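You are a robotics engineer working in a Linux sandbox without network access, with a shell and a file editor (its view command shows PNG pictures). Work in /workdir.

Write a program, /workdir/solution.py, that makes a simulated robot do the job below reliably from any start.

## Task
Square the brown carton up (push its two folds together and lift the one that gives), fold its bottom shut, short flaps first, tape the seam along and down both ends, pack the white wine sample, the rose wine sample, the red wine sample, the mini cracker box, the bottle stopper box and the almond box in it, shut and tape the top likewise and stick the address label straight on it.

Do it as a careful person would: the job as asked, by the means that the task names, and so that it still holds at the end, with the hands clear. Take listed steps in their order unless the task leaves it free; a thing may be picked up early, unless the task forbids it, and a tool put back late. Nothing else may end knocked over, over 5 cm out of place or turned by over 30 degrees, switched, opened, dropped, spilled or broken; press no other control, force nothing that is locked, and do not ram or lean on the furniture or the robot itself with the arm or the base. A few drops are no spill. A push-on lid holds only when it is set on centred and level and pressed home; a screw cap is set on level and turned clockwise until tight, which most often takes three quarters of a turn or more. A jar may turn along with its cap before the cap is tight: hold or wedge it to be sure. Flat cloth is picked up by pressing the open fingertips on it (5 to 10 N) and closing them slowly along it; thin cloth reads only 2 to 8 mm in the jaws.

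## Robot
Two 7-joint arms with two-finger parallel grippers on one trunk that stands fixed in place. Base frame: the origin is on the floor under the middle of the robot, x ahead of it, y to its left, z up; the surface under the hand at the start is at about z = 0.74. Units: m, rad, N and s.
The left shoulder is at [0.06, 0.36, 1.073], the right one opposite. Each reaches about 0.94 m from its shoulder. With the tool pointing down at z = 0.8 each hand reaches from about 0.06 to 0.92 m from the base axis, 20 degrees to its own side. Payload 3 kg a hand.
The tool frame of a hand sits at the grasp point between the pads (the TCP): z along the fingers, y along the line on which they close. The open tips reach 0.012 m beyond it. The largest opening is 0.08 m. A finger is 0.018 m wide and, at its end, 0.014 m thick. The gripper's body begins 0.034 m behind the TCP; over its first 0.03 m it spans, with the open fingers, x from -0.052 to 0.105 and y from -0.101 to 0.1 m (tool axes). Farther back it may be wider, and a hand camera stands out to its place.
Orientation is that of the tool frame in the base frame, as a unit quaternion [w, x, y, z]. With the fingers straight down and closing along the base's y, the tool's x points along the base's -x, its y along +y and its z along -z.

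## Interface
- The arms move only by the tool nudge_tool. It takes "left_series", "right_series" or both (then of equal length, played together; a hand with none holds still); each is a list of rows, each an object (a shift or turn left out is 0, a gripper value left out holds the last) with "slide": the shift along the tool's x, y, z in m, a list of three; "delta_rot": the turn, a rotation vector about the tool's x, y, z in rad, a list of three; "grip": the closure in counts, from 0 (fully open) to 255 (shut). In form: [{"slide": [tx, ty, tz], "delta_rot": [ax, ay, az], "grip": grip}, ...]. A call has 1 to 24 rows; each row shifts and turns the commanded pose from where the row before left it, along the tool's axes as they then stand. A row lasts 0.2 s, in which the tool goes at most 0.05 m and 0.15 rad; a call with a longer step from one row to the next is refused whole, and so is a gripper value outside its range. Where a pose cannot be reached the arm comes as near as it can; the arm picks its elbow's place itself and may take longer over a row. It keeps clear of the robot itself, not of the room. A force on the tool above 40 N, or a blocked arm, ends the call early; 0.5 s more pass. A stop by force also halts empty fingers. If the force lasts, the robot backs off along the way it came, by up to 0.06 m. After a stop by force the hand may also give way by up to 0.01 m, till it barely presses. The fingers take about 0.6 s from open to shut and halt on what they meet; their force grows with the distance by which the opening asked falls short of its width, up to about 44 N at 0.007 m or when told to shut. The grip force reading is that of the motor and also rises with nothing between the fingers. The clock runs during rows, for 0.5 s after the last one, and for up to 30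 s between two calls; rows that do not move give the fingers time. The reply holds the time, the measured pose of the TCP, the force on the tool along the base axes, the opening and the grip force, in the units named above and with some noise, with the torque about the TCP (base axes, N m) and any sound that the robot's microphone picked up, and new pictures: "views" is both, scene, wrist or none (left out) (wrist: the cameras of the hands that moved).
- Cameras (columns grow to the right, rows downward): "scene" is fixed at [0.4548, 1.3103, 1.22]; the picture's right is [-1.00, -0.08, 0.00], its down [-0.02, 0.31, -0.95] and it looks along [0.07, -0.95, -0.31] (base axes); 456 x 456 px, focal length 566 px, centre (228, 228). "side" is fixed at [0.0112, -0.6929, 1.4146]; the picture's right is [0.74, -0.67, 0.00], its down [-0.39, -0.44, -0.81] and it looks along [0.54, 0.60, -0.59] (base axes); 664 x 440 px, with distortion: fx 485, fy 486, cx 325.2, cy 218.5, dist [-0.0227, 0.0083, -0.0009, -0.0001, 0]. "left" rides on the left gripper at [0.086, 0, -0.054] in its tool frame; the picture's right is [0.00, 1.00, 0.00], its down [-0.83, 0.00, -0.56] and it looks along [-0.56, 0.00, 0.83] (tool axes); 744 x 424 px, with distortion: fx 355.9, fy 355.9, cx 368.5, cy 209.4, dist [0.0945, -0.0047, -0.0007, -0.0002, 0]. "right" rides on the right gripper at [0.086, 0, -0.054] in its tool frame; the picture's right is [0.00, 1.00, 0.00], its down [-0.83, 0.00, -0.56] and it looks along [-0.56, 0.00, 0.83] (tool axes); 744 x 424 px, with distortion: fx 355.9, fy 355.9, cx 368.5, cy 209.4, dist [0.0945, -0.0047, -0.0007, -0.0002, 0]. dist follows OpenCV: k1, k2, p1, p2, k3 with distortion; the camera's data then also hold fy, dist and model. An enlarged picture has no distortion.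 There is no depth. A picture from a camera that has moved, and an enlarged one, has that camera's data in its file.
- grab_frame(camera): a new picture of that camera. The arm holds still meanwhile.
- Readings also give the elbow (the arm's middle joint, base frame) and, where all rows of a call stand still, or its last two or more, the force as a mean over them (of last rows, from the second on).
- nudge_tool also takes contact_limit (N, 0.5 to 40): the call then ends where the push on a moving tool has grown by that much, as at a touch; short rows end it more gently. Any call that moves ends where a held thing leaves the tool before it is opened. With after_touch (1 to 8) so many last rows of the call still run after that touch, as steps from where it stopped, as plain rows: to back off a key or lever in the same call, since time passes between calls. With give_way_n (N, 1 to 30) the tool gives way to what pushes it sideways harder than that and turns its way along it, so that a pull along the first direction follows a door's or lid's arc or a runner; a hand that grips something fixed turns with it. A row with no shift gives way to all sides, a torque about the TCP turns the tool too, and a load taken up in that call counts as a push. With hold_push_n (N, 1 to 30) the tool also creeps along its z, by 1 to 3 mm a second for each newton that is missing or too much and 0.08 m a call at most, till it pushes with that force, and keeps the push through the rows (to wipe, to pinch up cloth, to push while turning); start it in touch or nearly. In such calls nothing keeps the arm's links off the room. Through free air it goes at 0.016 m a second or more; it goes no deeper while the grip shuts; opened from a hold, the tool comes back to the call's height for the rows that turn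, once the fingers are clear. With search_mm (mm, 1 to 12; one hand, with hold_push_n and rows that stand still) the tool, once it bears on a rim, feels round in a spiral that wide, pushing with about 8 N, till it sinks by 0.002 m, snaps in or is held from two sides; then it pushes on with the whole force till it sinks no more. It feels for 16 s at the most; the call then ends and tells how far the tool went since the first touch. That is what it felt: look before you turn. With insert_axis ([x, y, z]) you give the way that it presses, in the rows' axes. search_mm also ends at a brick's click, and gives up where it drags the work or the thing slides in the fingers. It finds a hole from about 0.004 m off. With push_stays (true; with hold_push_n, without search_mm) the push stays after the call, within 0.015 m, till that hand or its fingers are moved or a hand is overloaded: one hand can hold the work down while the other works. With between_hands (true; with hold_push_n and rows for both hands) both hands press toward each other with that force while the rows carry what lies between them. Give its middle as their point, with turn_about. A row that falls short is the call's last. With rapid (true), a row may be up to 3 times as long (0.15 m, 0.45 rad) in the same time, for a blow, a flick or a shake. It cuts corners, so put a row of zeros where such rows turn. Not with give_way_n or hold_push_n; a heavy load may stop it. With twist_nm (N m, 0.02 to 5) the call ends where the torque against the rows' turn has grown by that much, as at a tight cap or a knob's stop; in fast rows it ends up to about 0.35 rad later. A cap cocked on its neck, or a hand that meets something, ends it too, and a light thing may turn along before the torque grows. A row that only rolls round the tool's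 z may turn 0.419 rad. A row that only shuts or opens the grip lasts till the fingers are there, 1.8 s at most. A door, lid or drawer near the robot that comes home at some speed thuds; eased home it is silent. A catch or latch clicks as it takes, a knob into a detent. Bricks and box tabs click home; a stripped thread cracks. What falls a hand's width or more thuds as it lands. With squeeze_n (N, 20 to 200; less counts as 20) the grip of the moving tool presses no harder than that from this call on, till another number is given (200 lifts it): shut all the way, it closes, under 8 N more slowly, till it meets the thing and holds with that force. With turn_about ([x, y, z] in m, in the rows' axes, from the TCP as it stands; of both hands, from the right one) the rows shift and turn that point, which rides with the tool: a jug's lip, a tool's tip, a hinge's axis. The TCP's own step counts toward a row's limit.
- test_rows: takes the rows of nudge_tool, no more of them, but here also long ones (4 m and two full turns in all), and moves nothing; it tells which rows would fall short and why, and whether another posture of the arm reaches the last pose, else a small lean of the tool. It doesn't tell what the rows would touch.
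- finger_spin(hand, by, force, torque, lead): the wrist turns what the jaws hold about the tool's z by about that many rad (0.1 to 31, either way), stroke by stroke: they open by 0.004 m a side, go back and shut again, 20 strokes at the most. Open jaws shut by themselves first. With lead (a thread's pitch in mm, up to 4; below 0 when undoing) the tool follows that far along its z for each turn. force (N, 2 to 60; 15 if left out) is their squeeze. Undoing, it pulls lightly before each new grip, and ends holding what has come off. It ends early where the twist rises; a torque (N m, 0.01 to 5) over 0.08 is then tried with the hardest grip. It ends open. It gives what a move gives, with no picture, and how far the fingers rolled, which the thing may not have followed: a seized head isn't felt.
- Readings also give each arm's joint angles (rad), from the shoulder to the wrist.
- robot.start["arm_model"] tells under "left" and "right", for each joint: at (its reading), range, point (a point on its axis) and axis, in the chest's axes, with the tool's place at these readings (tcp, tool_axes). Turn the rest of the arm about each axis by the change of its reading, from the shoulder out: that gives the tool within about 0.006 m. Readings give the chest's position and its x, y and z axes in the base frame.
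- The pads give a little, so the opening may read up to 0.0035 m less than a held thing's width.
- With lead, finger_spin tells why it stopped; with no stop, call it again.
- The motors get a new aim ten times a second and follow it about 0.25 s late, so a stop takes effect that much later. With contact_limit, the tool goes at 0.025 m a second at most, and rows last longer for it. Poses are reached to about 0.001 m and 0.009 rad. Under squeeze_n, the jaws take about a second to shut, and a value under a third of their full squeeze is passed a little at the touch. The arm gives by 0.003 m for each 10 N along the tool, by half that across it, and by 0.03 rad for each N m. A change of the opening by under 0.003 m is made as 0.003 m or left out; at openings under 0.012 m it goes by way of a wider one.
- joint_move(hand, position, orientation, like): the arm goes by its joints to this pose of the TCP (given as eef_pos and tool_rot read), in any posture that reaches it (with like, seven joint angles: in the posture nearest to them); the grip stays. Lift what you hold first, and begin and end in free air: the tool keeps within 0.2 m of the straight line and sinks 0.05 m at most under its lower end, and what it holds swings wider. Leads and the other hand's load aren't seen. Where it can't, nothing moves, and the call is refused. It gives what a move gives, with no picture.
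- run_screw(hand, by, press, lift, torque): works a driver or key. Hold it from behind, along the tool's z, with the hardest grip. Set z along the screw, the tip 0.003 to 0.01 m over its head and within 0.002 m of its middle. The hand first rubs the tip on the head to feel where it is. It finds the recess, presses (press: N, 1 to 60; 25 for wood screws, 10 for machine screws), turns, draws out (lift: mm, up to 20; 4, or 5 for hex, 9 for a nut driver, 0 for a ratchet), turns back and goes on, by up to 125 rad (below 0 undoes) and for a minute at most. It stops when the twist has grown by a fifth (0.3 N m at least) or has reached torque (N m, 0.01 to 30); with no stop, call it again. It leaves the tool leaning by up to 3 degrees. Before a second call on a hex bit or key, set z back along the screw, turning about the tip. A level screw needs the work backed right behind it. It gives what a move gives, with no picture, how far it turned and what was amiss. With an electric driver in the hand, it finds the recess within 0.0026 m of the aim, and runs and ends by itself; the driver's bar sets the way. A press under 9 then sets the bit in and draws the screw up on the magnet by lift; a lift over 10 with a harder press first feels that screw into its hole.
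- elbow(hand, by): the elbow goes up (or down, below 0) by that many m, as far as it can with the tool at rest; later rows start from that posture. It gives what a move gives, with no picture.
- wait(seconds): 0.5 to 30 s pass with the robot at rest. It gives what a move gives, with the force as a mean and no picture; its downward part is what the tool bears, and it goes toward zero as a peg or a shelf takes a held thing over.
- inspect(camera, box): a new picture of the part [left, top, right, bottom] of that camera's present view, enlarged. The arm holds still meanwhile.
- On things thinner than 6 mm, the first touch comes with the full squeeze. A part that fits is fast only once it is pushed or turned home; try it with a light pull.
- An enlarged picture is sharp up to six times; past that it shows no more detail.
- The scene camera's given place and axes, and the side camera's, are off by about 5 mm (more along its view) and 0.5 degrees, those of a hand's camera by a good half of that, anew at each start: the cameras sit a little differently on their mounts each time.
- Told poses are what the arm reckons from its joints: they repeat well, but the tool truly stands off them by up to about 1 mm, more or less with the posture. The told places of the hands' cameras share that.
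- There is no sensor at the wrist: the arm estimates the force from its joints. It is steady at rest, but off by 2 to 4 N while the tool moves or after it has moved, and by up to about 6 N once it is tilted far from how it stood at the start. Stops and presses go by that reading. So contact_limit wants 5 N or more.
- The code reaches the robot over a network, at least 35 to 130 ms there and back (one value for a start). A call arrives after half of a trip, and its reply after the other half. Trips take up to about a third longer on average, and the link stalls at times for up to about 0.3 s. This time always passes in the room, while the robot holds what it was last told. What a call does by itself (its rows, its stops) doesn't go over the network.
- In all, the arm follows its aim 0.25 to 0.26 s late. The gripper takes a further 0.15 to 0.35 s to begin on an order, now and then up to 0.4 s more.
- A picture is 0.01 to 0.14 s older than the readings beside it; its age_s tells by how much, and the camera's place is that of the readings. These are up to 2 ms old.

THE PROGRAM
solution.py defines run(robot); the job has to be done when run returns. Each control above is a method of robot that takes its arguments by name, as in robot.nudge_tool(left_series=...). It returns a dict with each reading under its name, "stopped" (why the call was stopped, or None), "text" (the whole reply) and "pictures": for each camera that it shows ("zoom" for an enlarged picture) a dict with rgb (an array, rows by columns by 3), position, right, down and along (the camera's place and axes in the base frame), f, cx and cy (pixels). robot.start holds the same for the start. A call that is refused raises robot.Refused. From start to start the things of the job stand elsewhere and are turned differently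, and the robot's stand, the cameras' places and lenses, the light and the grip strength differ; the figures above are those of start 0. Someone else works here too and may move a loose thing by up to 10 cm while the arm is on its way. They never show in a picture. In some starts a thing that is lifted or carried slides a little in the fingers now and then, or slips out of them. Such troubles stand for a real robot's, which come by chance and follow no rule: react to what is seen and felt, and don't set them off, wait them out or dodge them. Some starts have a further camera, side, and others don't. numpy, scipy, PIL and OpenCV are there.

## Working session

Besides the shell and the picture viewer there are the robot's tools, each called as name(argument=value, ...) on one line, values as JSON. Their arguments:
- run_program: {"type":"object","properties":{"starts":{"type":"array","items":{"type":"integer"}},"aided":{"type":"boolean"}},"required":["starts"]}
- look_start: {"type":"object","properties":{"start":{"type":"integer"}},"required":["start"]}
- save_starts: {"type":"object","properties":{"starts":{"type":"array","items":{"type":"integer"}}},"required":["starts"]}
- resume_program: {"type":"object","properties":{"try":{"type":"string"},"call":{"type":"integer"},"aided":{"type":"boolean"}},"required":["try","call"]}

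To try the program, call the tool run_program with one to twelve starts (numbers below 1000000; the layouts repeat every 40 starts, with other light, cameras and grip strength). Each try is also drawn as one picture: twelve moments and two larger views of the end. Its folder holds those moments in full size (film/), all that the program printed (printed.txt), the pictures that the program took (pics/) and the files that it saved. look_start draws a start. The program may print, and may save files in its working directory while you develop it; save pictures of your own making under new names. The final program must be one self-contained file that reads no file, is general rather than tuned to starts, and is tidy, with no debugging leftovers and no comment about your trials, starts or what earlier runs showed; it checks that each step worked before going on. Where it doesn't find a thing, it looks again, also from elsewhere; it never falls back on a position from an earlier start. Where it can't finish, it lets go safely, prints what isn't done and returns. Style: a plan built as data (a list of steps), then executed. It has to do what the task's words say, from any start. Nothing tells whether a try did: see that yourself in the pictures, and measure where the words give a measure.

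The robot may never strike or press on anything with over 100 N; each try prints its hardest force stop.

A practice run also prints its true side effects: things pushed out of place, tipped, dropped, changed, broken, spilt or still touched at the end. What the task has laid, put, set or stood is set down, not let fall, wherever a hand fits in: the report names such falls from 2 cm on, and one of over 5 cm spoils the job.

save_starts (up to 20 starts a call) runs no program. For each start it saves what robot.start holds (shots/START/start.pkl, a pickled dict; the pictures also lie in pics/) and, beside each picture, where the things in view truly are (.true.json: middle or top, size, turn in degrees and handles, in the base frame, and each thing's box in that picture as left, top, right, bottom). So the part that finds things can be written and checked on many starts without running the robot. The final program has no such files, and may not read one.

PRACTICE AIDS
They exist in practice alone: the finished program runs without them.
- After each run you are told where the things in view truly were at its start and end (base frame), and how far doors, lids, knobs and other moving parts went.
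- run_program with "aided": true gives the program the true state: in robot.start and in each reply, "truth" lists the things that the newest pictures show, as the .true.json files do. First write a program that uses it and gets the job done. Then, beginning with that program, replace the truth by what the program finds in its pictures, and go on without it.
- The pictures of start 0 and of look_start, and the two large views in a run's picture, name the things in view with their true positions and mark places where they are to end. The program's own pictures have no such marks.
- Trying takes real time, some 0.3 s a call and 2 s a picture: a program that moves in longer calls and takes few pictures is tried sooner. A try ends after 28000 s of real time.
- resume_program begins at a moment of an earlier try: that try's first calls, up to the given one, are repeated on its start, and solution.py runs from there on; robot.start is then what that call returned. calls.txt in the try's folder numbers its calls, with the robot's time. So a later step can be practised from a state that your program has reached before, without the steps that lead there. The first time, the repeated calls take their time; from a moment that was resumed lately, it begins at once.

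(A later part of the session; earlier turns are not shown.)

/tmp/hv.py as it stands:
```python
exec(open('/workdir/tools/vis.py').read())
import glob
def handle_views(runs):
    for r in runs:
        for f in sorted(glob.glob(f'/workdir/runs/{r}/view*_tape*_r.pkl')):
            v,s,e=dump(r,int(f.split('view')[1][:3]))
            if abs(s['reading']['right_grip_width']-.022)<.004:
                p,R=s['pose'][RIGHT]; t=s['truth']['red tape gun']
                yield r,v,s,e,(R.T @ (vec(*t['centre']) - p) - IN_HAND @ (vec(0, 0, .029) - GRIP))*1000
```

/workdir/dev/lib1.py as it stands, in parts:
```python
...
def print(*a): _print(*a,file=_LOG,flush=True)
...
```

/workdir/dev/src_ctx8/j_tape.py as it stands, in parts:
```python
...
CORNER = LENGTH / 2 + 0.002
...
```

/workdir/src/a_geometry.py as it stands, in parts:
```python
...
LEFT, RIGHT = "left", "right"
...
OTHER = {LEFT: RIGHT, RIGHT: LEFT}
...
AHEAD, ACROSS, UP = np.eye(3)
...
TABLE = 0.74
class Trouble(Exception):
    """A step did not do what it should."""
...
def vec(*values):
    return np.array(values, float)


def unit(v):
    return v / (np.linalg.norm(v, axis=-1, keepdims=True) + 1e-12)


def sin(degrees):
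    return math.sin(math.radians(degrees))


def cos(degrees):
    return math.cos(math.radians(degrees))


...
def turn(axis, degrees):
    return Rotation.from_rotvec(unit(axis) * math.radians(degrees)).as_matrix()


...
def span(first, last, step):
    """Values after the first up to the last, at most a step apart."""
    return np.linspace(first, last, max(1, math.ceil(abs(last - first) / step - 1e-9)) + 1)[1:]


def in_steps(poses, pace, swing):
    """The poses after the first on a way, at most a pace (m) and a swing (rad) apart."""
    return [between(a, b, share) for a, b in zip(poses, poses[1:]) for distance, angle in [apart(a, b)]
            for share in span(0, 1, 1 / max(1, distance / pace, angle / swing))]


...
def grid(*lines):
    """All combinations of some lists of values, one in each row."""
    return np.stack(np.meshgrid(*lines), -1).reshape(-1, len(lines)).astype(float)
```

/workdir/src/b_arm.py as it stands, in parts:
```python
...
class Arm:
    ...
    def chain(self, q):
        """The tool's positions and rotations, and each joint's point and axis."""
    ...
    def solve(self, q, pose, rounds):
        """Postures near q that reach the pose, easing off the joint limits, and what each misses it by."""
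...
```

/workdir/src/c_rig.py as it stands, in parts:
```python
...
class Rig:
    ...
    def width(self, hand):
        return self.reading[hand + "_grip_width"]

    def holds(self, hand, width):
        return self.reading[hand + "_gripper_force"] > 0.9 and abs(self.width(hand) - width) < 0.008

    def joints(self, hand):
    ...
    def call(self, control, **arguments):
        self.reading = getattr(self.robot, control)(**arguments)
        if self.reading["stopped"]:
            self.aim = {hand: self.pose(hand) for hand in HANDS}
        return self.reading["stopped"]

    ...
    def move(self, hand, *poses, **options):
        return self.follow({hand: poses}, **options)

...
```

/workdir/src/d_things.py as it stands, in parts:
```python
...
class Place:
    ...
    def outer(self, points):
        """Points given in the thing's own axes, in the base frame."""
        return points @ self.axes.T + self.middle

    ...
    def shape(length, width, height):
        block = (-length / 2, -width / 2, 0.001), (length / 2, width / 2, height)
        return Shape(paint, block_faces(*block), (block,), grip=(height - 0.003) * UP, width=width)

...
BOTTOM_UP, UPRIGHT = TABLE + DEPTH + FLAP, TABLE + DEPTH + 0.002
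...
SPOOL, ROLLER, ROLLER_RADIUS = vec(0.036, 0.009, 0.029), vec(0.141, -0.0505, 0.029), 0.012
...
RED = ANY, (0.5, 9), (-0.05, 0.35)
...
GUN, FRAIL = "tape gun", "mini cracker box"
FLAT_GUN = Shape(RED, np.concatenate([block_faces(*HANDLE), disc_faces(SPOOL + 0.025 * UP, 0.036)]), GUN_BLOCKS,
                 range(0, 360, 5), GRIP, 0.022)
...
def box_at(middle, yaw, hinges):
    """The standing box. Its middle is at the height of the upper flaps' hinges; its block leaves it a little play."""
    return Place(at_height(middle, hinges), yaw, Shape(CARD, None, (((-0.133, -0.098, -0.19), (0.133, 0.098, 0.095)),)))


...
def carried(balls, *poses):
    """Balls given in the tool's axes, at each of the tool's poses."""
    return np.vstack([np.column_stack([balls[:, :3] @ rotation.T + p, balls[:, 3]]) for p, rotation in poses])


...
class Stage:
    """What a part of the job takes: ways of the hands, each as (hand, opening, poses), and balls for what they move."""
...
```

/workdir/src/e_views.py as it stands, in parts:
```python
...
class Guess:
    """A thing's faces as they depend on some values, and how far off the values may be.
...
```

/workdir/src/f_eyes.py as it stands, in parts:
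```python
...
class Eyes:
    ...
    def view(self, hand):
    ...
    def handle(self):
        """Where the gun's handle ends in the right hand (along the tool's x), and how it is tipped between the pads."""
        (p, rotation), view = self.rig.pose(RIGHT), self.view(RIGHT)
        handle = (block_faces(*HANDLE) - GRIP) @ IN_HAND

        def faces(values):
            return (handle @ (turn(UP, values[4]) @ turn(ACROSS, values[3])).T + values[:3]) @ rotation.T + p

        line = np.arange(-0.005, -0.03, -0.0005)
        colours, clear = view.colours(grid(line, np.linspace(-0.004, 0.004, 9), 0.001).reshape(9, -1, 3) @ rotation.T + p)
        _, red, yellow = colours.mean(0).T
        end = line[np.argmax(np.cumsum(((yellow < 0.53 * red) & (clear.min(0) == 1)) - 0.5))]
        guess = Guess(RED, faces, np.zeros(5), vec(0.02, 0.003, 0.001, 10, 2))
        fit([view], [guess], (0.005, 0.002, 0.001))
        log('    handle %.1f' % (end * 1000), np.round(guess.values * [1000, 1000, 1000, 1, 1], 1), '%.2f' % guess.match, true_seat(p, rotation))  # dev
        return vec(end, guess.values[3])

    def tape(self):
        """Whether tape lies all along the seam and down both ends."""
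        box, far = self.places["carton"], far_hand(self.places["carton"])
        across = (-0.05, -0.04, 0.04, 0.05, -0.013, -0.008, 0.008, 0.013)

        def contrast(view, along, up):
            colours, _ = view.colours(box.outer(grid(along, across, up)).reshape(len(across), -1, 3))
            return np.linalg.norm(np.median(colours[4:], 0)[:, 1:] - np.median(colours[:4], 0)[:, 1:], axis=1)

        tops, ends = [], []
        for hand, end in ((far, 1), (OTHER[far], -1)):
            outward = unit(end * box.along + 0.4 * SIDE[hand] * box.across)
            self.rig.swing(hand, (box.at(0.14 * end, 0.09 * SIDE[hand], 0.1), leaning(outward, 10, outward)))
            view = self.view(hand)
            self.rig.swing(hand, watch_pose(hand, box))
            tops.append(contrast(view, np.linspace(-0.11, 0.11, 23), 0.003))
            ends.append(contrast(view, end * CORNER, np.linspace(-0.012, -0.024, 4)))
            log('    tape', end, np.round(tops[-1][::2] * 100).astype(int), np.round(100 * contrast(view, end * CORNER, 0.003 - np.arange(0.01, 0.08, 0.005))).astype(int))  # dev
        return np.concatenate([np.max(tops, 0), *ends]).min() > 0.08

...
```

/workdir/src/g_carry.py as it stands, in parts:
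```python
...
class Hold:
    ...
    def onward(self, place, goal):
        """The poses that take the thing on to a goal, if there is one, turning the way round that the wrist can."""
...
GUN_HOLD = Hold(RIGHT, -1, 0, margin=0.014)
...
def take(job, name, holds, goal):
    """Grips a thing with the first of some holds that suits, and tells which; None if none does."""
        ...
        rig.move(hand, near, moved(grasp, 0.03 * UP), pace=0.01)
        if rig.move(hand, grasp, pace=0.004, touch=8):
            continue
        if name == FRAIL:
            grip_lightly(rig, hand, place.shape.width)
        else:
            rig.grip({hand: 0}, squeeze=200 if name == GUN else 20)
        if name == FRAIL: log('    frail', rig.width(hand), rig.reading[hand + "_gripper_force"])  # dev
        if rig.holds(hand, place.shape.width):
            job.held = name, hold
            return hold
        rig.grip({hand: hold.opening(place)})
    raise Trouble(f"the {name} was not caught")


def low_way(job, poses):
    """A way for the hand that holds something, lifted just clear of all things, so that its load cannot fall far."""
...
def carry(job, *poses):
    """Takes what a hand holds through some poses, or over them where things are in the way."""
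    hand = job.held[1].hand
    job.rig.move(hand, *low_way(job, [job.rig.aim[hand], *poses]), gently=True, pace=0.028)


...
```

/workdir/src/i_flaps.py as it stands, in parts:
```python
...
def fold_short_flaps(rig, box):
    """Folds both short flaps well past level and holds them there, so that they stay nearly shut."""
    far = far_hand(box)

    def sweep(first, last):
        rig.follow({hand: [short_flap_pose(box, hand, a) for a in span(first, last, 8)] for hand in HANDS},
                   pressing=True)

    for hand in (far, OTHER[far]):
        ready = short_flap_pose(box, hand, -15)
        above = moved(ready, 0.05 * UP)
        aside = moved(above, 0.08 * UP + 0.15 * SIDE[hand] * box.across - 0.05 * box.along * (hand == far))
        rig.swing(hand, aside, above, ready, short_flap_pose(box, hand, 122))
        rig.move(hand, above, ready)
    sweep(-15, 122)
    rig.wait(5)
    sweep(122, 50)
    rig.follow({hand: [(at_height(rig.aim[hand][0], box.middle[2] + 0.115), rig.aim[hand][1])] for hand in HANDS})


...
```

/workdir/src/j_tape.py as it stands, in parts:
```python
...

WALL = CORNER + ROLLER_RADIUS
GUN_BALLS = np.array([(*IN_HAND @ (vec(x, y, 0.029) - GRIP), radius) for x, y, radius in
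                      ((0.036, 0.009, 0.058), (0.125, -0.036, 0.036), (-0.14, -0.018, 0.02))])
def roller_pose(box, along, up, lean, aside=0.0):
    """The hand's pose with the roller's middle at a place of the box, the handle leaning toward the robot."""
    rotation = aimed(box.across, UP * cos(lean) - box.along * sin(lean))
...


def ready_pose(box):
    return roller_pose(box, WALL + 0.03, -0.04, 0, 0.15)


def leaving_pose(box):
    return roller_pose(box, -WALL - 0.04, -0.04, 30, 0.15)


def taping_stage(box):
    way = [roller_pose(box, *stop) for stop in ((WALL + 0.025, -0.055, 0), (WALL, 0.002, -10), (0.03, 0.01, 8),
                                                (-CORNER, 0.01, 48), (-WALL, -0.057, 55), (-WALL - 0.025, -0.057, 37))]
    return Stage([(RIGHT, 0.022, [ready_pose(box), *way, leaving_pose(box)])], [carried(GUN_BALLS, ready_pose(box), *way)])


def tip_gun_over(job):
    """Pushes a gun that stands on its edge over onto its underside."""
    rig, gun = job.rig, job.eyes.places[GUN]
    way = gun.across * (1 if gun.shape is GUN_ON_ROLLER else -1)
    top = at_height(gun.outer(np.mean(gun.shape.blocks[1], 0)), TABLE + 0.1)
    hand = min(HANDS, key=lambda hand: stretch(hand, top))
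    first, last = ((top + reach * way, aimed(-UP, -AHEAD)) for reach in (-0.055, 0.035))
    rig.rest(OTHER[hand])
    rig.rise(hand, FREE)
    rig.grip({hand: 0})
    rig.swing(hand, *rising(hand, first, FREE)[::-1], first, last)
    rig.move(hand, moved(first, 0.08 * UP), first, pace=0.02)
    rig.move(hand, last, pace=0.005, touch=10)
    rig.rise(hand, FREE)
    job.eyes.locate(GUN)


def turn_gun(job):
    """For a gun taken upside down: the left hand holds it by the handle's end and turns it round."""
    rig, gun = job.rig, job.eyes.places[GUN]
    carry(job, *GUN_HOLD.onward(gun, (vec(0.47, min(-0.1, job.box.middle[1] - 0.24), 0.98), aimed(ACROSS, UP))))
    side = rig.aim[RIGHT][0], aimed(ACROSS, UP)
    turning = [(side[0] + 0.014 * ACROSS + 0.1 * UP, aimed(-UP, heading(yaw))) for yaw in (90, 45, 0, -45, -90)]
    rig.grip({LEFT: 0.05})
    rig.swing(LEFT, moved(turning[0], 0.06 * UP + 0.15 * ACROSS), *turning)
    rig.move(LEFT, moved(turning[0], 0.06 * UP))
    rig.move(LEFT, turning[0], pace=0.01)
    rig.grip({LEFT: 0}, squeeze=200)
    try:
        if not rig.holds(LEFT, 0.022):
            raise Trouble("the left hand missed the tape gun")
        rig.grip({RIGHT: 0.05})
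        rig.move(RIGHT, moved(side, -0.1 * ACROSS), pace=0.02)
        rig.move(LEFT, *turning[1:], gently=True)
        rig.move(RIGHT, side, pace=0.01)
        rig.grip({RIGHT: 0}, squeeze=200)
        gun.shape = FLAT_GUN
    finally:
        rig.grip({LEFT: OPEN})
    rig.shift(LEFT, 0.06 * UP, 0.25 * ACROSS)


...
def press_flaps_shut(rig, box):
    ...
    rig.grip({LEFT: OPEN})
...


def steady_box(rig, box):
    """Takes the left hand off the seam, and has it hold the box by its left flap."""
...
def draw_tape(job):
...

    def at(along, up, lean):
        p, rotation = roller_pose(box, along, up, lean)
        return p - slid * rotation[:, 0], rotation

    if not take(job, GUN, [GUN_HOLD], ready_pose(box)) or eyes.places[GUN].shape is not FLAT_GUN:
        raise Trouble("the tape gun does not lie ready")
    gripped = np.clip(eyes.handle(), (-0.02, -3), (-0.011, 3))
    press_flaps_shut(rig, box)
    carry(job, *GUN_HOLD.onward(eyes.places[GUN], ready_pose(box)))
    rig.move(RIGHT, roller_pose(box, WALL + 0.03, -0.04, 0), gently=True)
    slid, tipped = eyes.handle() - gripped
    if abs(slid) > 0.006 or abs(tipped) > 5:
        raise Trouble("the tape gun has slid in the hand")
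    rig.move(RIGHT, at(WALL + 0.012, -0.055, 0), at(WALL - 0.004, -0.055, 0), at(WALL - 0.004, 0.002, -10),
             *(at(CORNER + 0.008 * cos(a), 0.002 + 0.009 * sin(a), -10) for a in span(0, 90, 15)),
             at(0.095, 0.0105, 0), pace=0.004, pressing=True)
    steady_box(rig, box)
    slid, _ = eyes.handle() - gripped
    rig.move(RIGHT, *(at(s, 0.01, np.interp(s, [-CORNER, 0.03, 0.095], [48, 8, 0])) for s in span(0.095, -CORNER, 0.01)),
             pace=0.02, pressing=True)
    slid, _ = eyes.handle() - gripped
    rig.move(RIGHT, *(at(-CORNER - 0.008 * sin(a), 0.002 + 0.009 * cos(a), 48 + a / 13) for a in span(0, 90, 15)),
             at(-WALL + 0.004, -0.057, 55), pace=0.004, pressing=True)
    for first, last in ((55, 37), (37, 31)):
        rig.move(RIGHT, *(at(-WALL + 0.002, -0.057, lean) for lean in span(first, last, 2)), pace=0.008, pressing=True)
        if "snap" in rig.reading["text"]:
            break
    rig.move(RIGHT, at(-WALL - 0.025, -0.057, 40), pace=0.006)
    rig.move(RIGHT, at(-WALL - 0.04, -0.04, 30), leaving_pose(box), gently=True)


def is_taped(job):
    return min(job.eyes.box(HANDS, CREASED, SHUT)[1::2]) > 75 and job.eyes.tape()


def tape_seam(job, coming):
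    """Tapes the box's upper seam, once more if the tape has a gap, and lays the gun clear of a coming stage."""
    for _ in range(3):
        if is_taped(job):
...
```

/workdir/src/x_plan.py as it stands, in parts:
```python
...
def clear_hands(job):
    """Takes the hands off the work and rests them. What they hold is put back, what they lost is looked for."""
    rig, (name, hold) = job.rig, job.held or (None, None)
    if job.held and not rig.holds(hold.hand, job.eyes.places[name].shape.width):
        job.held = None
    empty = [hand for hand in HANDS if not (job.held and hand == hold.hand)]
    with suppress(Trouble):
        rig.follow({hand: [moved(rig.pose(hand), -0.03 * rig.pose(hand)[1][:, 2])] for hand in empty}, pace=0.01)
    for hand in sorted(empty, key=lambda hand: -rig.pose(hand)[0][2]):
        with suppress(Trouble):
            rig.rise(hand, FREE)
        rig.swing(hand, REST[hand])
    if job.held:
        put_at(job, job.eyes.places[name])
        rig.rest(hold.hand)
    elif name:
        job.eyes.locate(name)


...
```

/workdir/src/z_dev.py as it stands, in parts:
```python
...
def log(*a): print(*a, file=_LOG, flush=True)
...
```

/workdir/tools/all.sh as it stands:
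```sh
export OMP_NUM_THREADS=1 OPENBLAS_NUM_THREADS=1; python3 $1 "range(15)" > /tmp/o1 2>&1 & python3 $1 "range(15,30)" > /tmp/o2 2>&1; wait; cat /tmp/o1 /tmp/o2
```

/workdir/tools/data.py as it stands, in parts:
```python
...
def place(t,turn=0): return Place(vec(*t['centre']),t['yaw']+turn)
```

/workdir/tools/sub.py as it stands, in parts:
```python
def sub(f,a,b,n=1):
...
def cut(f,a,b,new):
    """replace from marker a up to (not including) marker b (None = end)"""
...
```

```bash
cd /workdir; cat > /tmp/e.py <<'E'
exec(open('/workdir/tools/sub.py').read())
sub('c_rig.py','''    def holds(self, hand, width):
        return self.reading[hand + "_gripper_force"] > 0.9 and abs(self.width(hand) - width) < 0.008
''','''    def holds(self, hand):
        return self.reading[hand + "_gripper_force"] > 0.9 and self.width(hand) > 0.012
''')
sub('g_carry.py','if rig.holds(hand, place.shape.width):','if rig.holds(hand) and abs(rig.width(hand) - place.shape.width) < 0.008:')
sub('j_tape.py','rig.holds(LEFT, 0.022)','rig.holds(LEFT)')
sub('x_plan.py','rig.holds(hold.hand, job.eyes.places[name].shape.width)','rig.holds(hold.hand)')
sub('i_flaps.py','for hand in (far, OTHER[far]):','for hand in (OTHER[far], far):')
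cut('f_eyes.py','        line = np.arange(-0.005','        guess = Guess(RED','''        view.clear[:] = 1
        line = np.arange(-0.003, -0.03, -0.00025)
        colours, clear = view.colours(grid(line, np.linspace(-0.005, 0.005, 11), 0.001).reshape(11, -1, 3) @ rotation.T + p)
        _, red, yellow = colours.mean(0).T
        end = line[np.argmax(np.cumsum(((yellow < 0.53 * red) & (clear.min(0) == 1)) - 0.5))]
''')
cut('f_eyes.py','        across = (-0.05, -0.04','        tops, ends','''        across = (-0.055, -0.047, 0.047, 0.055, -0.01, -0.007, 0.007, 0.01)

        def contrast(view, along, up):
            """How much the hue on both sides of the seam differs from that of the card farther out."""
            hues = view.colours(box.outer(grid(along, across, up)).reshape(len(across), -1, 3))[0][..., 1:]
            return np.linalg.norm([hues[4:6].mean(0), hues[6:].mean(0)] - np.median(hues[:4], 0), axis=2).min(0)

''')
sub('f_eyes.py','.min() > 0.08','.min() > 0.07')
cut('j_tape.py','def ready_pose','def tip_gun_over','''def ready_pose(box):
    """The gun upright beside the box, its roller low over the table."""
    return roller_pose(box, 0, TABLE + 0.08 - box.middle[2], 20, 0.16)


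def taping_stage(box):
    way = [roller_pose(box, *stop) for stop in (*COMING, (WALL, 0.002, -10), (0.03, 0.01, 8), (-CORNER, 0.01, 48),
                                                (-WALL, -DOWN, 55), *LEAVING)]
    return Stage([(RIGHT, 0.022, [ready_pose(box), *way, ready_pose(box)])], [carried(GUN_BALLS, *way)])


''')
sub('j_tape.py','WALL = CORNER + ROLLER_RADIUS\n','''WALL, DOWN = CORNER + ROLLER_RADIUS, 0.046
COMING = (WALL + 0.025, -0.035, 0, 0.15), (WALL + 0.025, -DOWN, 0, 0.015)
LEAVING = (-WALL - 0.025, -DOWN, 38), (-WALL - 0.035, -0.035, 35, 0.15)
''')
cut('j_tape.py','    def at(along, up, lean):','def is_taped','''    def at(along, up, lean):
        p, rotation = roller_pose(box, along, up, lean)
        return p - slid * rotation[:, 0], rotation @ turn(ACROSS, -tipped)

    def shifted():
        """How far the gun has slid and tipped in the hand, beyond what may be an error of the picture."""
        change = eyes.handle() - gripped
        return change - np.clip(change, (-0.002, -1.5), (0.002, 1.5))

    if not take(job, GUN, [GUN_HOLD], ready_pose(box)) or eyes.places[GUN].shape is not FLAT_GUN:
        raise Trouble("the tape gun does not lie ready")
    gripped = np.clip(eyes.handle(), (-0.02, -3), (-0.011, 3))
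    press_flaps_shut(rig, box)
    carry(job, *GUN_HOLD.onward(eyes.places[GUN], ready_pose(box)))
    rig.call("elbow", hand=RIGHT, by=rig.pose(RIGHT)[0][2] + 0.26 - rig.reading["right_elbow"][2])
    slid, tipped = shifted()
    if abs(slid) > 0.004 or abs(tipped) > 6:
        raise Trouble("the tape gun has slid in the hand")
    rig.move(RIGHT, *(roller_pose(box, *stop) for stop in COMING),
             *(at(WALL + gap, -DOWN, 0) for gap in (0.018, 0.01, 0.004, 0, -0.004)), pace=0.028, pressing=True)
    rig.move(RIGHT, *(at(CORNER + 0.008 * cos(a), 0.002 + 0.009 * sin(a), -10) for a in range(0, 91, 15)),
             at(0.095, 0.0105, 0), pace=0.004, pressing=True)
    steady_box(rig, box)
    slid, _ = shifted()
    rig.move(RIGHT, *(at(s, 0.01, np.interp(s, [-CORNER, 0.03, 0.095], [48, 8, 0])) for s in span(0.095, -CORNER, 0.01)),
             pace=0.02, pressing=True)
    slid, _ = shifted()
    rig.move(RIGHT, *(at(-CORNER - 0.008 * sin(a), 0.002 + 0.009 * cos(a), 48 + a / 13) for a in span(0, 90, 15)),
             at(-WALL + 0.004, -DOWN, 55), pace=0.004, pressing=True)
    for first, last in ((55, 37), (37, 31)):
        rig.move(RIGHT, *(at(-WALL + 0.002, -DOWN, lean) for lean in span(first, last, 2)), pace=0.008, pressing=True)
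        if "snap" in rig.reading["text"]:
            break
    rig.move(RIGHT, at(-WALL - 0.008, -DOWN, 37), *(roller_pose(box, *stop) for stop in LEAVING),
             *low_way(job, [roller_pose(box, *LEAVING[1]), ready_pose(box)])[::2], pace=0.028)


''')
E
python3 /tmp/e.py; cat > /tmp/d1.py <<'E'
exec(open('/workdir/tools/vis.py').read())
np.set_printoptions(precision=2)
A=ARM[RIGHT]
def swivel(q):
    p,R,P,_=A.chain(np.array([q])); S,E,W=P[0,1],P[0,3],P[0,5]; a=unit(W-S); e=unit((E-S)-a*((E-S)@a)); u=unit(UP-a*a[2]); return math.degrees(math.atan2(np.cross(u,e)@a,u@e)),E[2]-p[0,2]
for L in ([[-0.54,0.88,0.7,1.81,-0.79,0.77,0.33],[-0.11,1.29,1.2,1.1,0.68,0.65,1.26],[-0.29,1.18,1.35,1.48,0.77,0.46,1.19],[0.25,-0.05,0.68,2.45,2.42,1,-0.36]],[[-0.07,0.96,0.46,1.45,-0.5,0.85,0.54],[-0.03,1.2,1.09,1.16,0.91,0.63,1.14],[-0.2,1.06,1.25,1.49,1.04,0.47,1.04],[0.26,0.01,0.78,2.41,2.5,0.95,-0.45]],[[-0.12,0.59,0.17,2.08,-0.21,0.49,0.51],[-0.1,0.89,0.77,1.39,1.41,0.81,0.93],[-0.22,0.66,0.89,1.66,1.58,0.77,0.85],[-0.26,-0.39,1.22,2.59,2.62,1.14,-0.17]]):
    print([('%.0f %.2f'%swivel(q)) for q in L])
    for h in (BOTTOM_UP,):
        box=box_at(vec(.57,.14,0),0,h); q=np.array([L[1]])
        for pose in in_steps([roller_pose(box,WALL,-.05,0),roller_pose(box,*COMING[0]),ready_pose(box)],.02,.1): q,m=A.solve(q,pose,5)
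        print('   at ready',q[0],'%.0f %.2f'%swivel(q[0]),pose[0])
E
python3 /tmp/d1.py
```

```text
['30 0.45', '64 0.06', '65 0.06', '-2 0.31']
   at ready [-1.01  1.31  1.46  2.33  0.84  0.38  0.46] 74 0.15 [ 0.54 -0.03  1.  ]
['21 0.41', '56 0.09', '57 0.09', '0 0.31']
   at ready [-0.96  1.04  1.39  2.29  1.18  0.59  0.27] 58 0.22 [ 0.54 -0.03  1.  ]
['5 0.51', '33 0.16', '29 0.17', '-21 0.30']
   at ready [-0.58  0.47  0.9   2.26  1.61  1.13  0.17] 21 0.33 [ 0.54 -0.03  1.  ]
```

```bash
cd /workdir; python3 - <<'E'
exec(open('/workdir/tools/sub.py').read())
sub('j_tape.py','by=rig.pose(RIGHT)[0][2] + 0.26 - rig.reading["right_elbow"][2])','by=1.29 - rig.reading["right_elbow"][2])  # under a lower elbow the wrist flips')
E
cat > tools/sum.sh <<'E'
#!/bin/sh
# sum.sh RUN: short report of each start
for d in /workdir/runs/$(printf %03d $1)_start*; do echo "=== ${d##*/}"; grep -v '^\.' $d/log.txt | grep -E 'TROUBLE|GAVE|CRASH|DONE|MANY|^    tape -?1|LABEL|REFUSED|frail|handle| r .*snap|alm [-0-9]' | sed -E 's/^ +handle ([-0-9.]+) \[ *[^ ]+ +[^ ]+ +[^ ]+ +([^ ]+).*/h\1,\2~/; s/^ ([0-9.]+) r .*heard: (.*)/\1:\2~/; s/ +frail/fr/; s/^(fr.*)/\1~/; s/ +/ /g' | tr '\n' '\r' | sed 's/~\r/ /g' | tr '\r' '\n' | cut -c1-${W:-260}; done
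E
chmod +x tools/sum.sh; python3 tools/build.py; timeout 500 sh /tmp/all.sh /tmp/p3.py | grep -E 'NO|cannot|no room|Error|c-|c0.0|c0.1[0-2]'
```

```text
NameError: name 'leaving_pose' is not defined. Did you mean: 'raising_pose'?
NameError: name 'leaving_pose' is not defined. Did you mean: 'raising_pose'?
```

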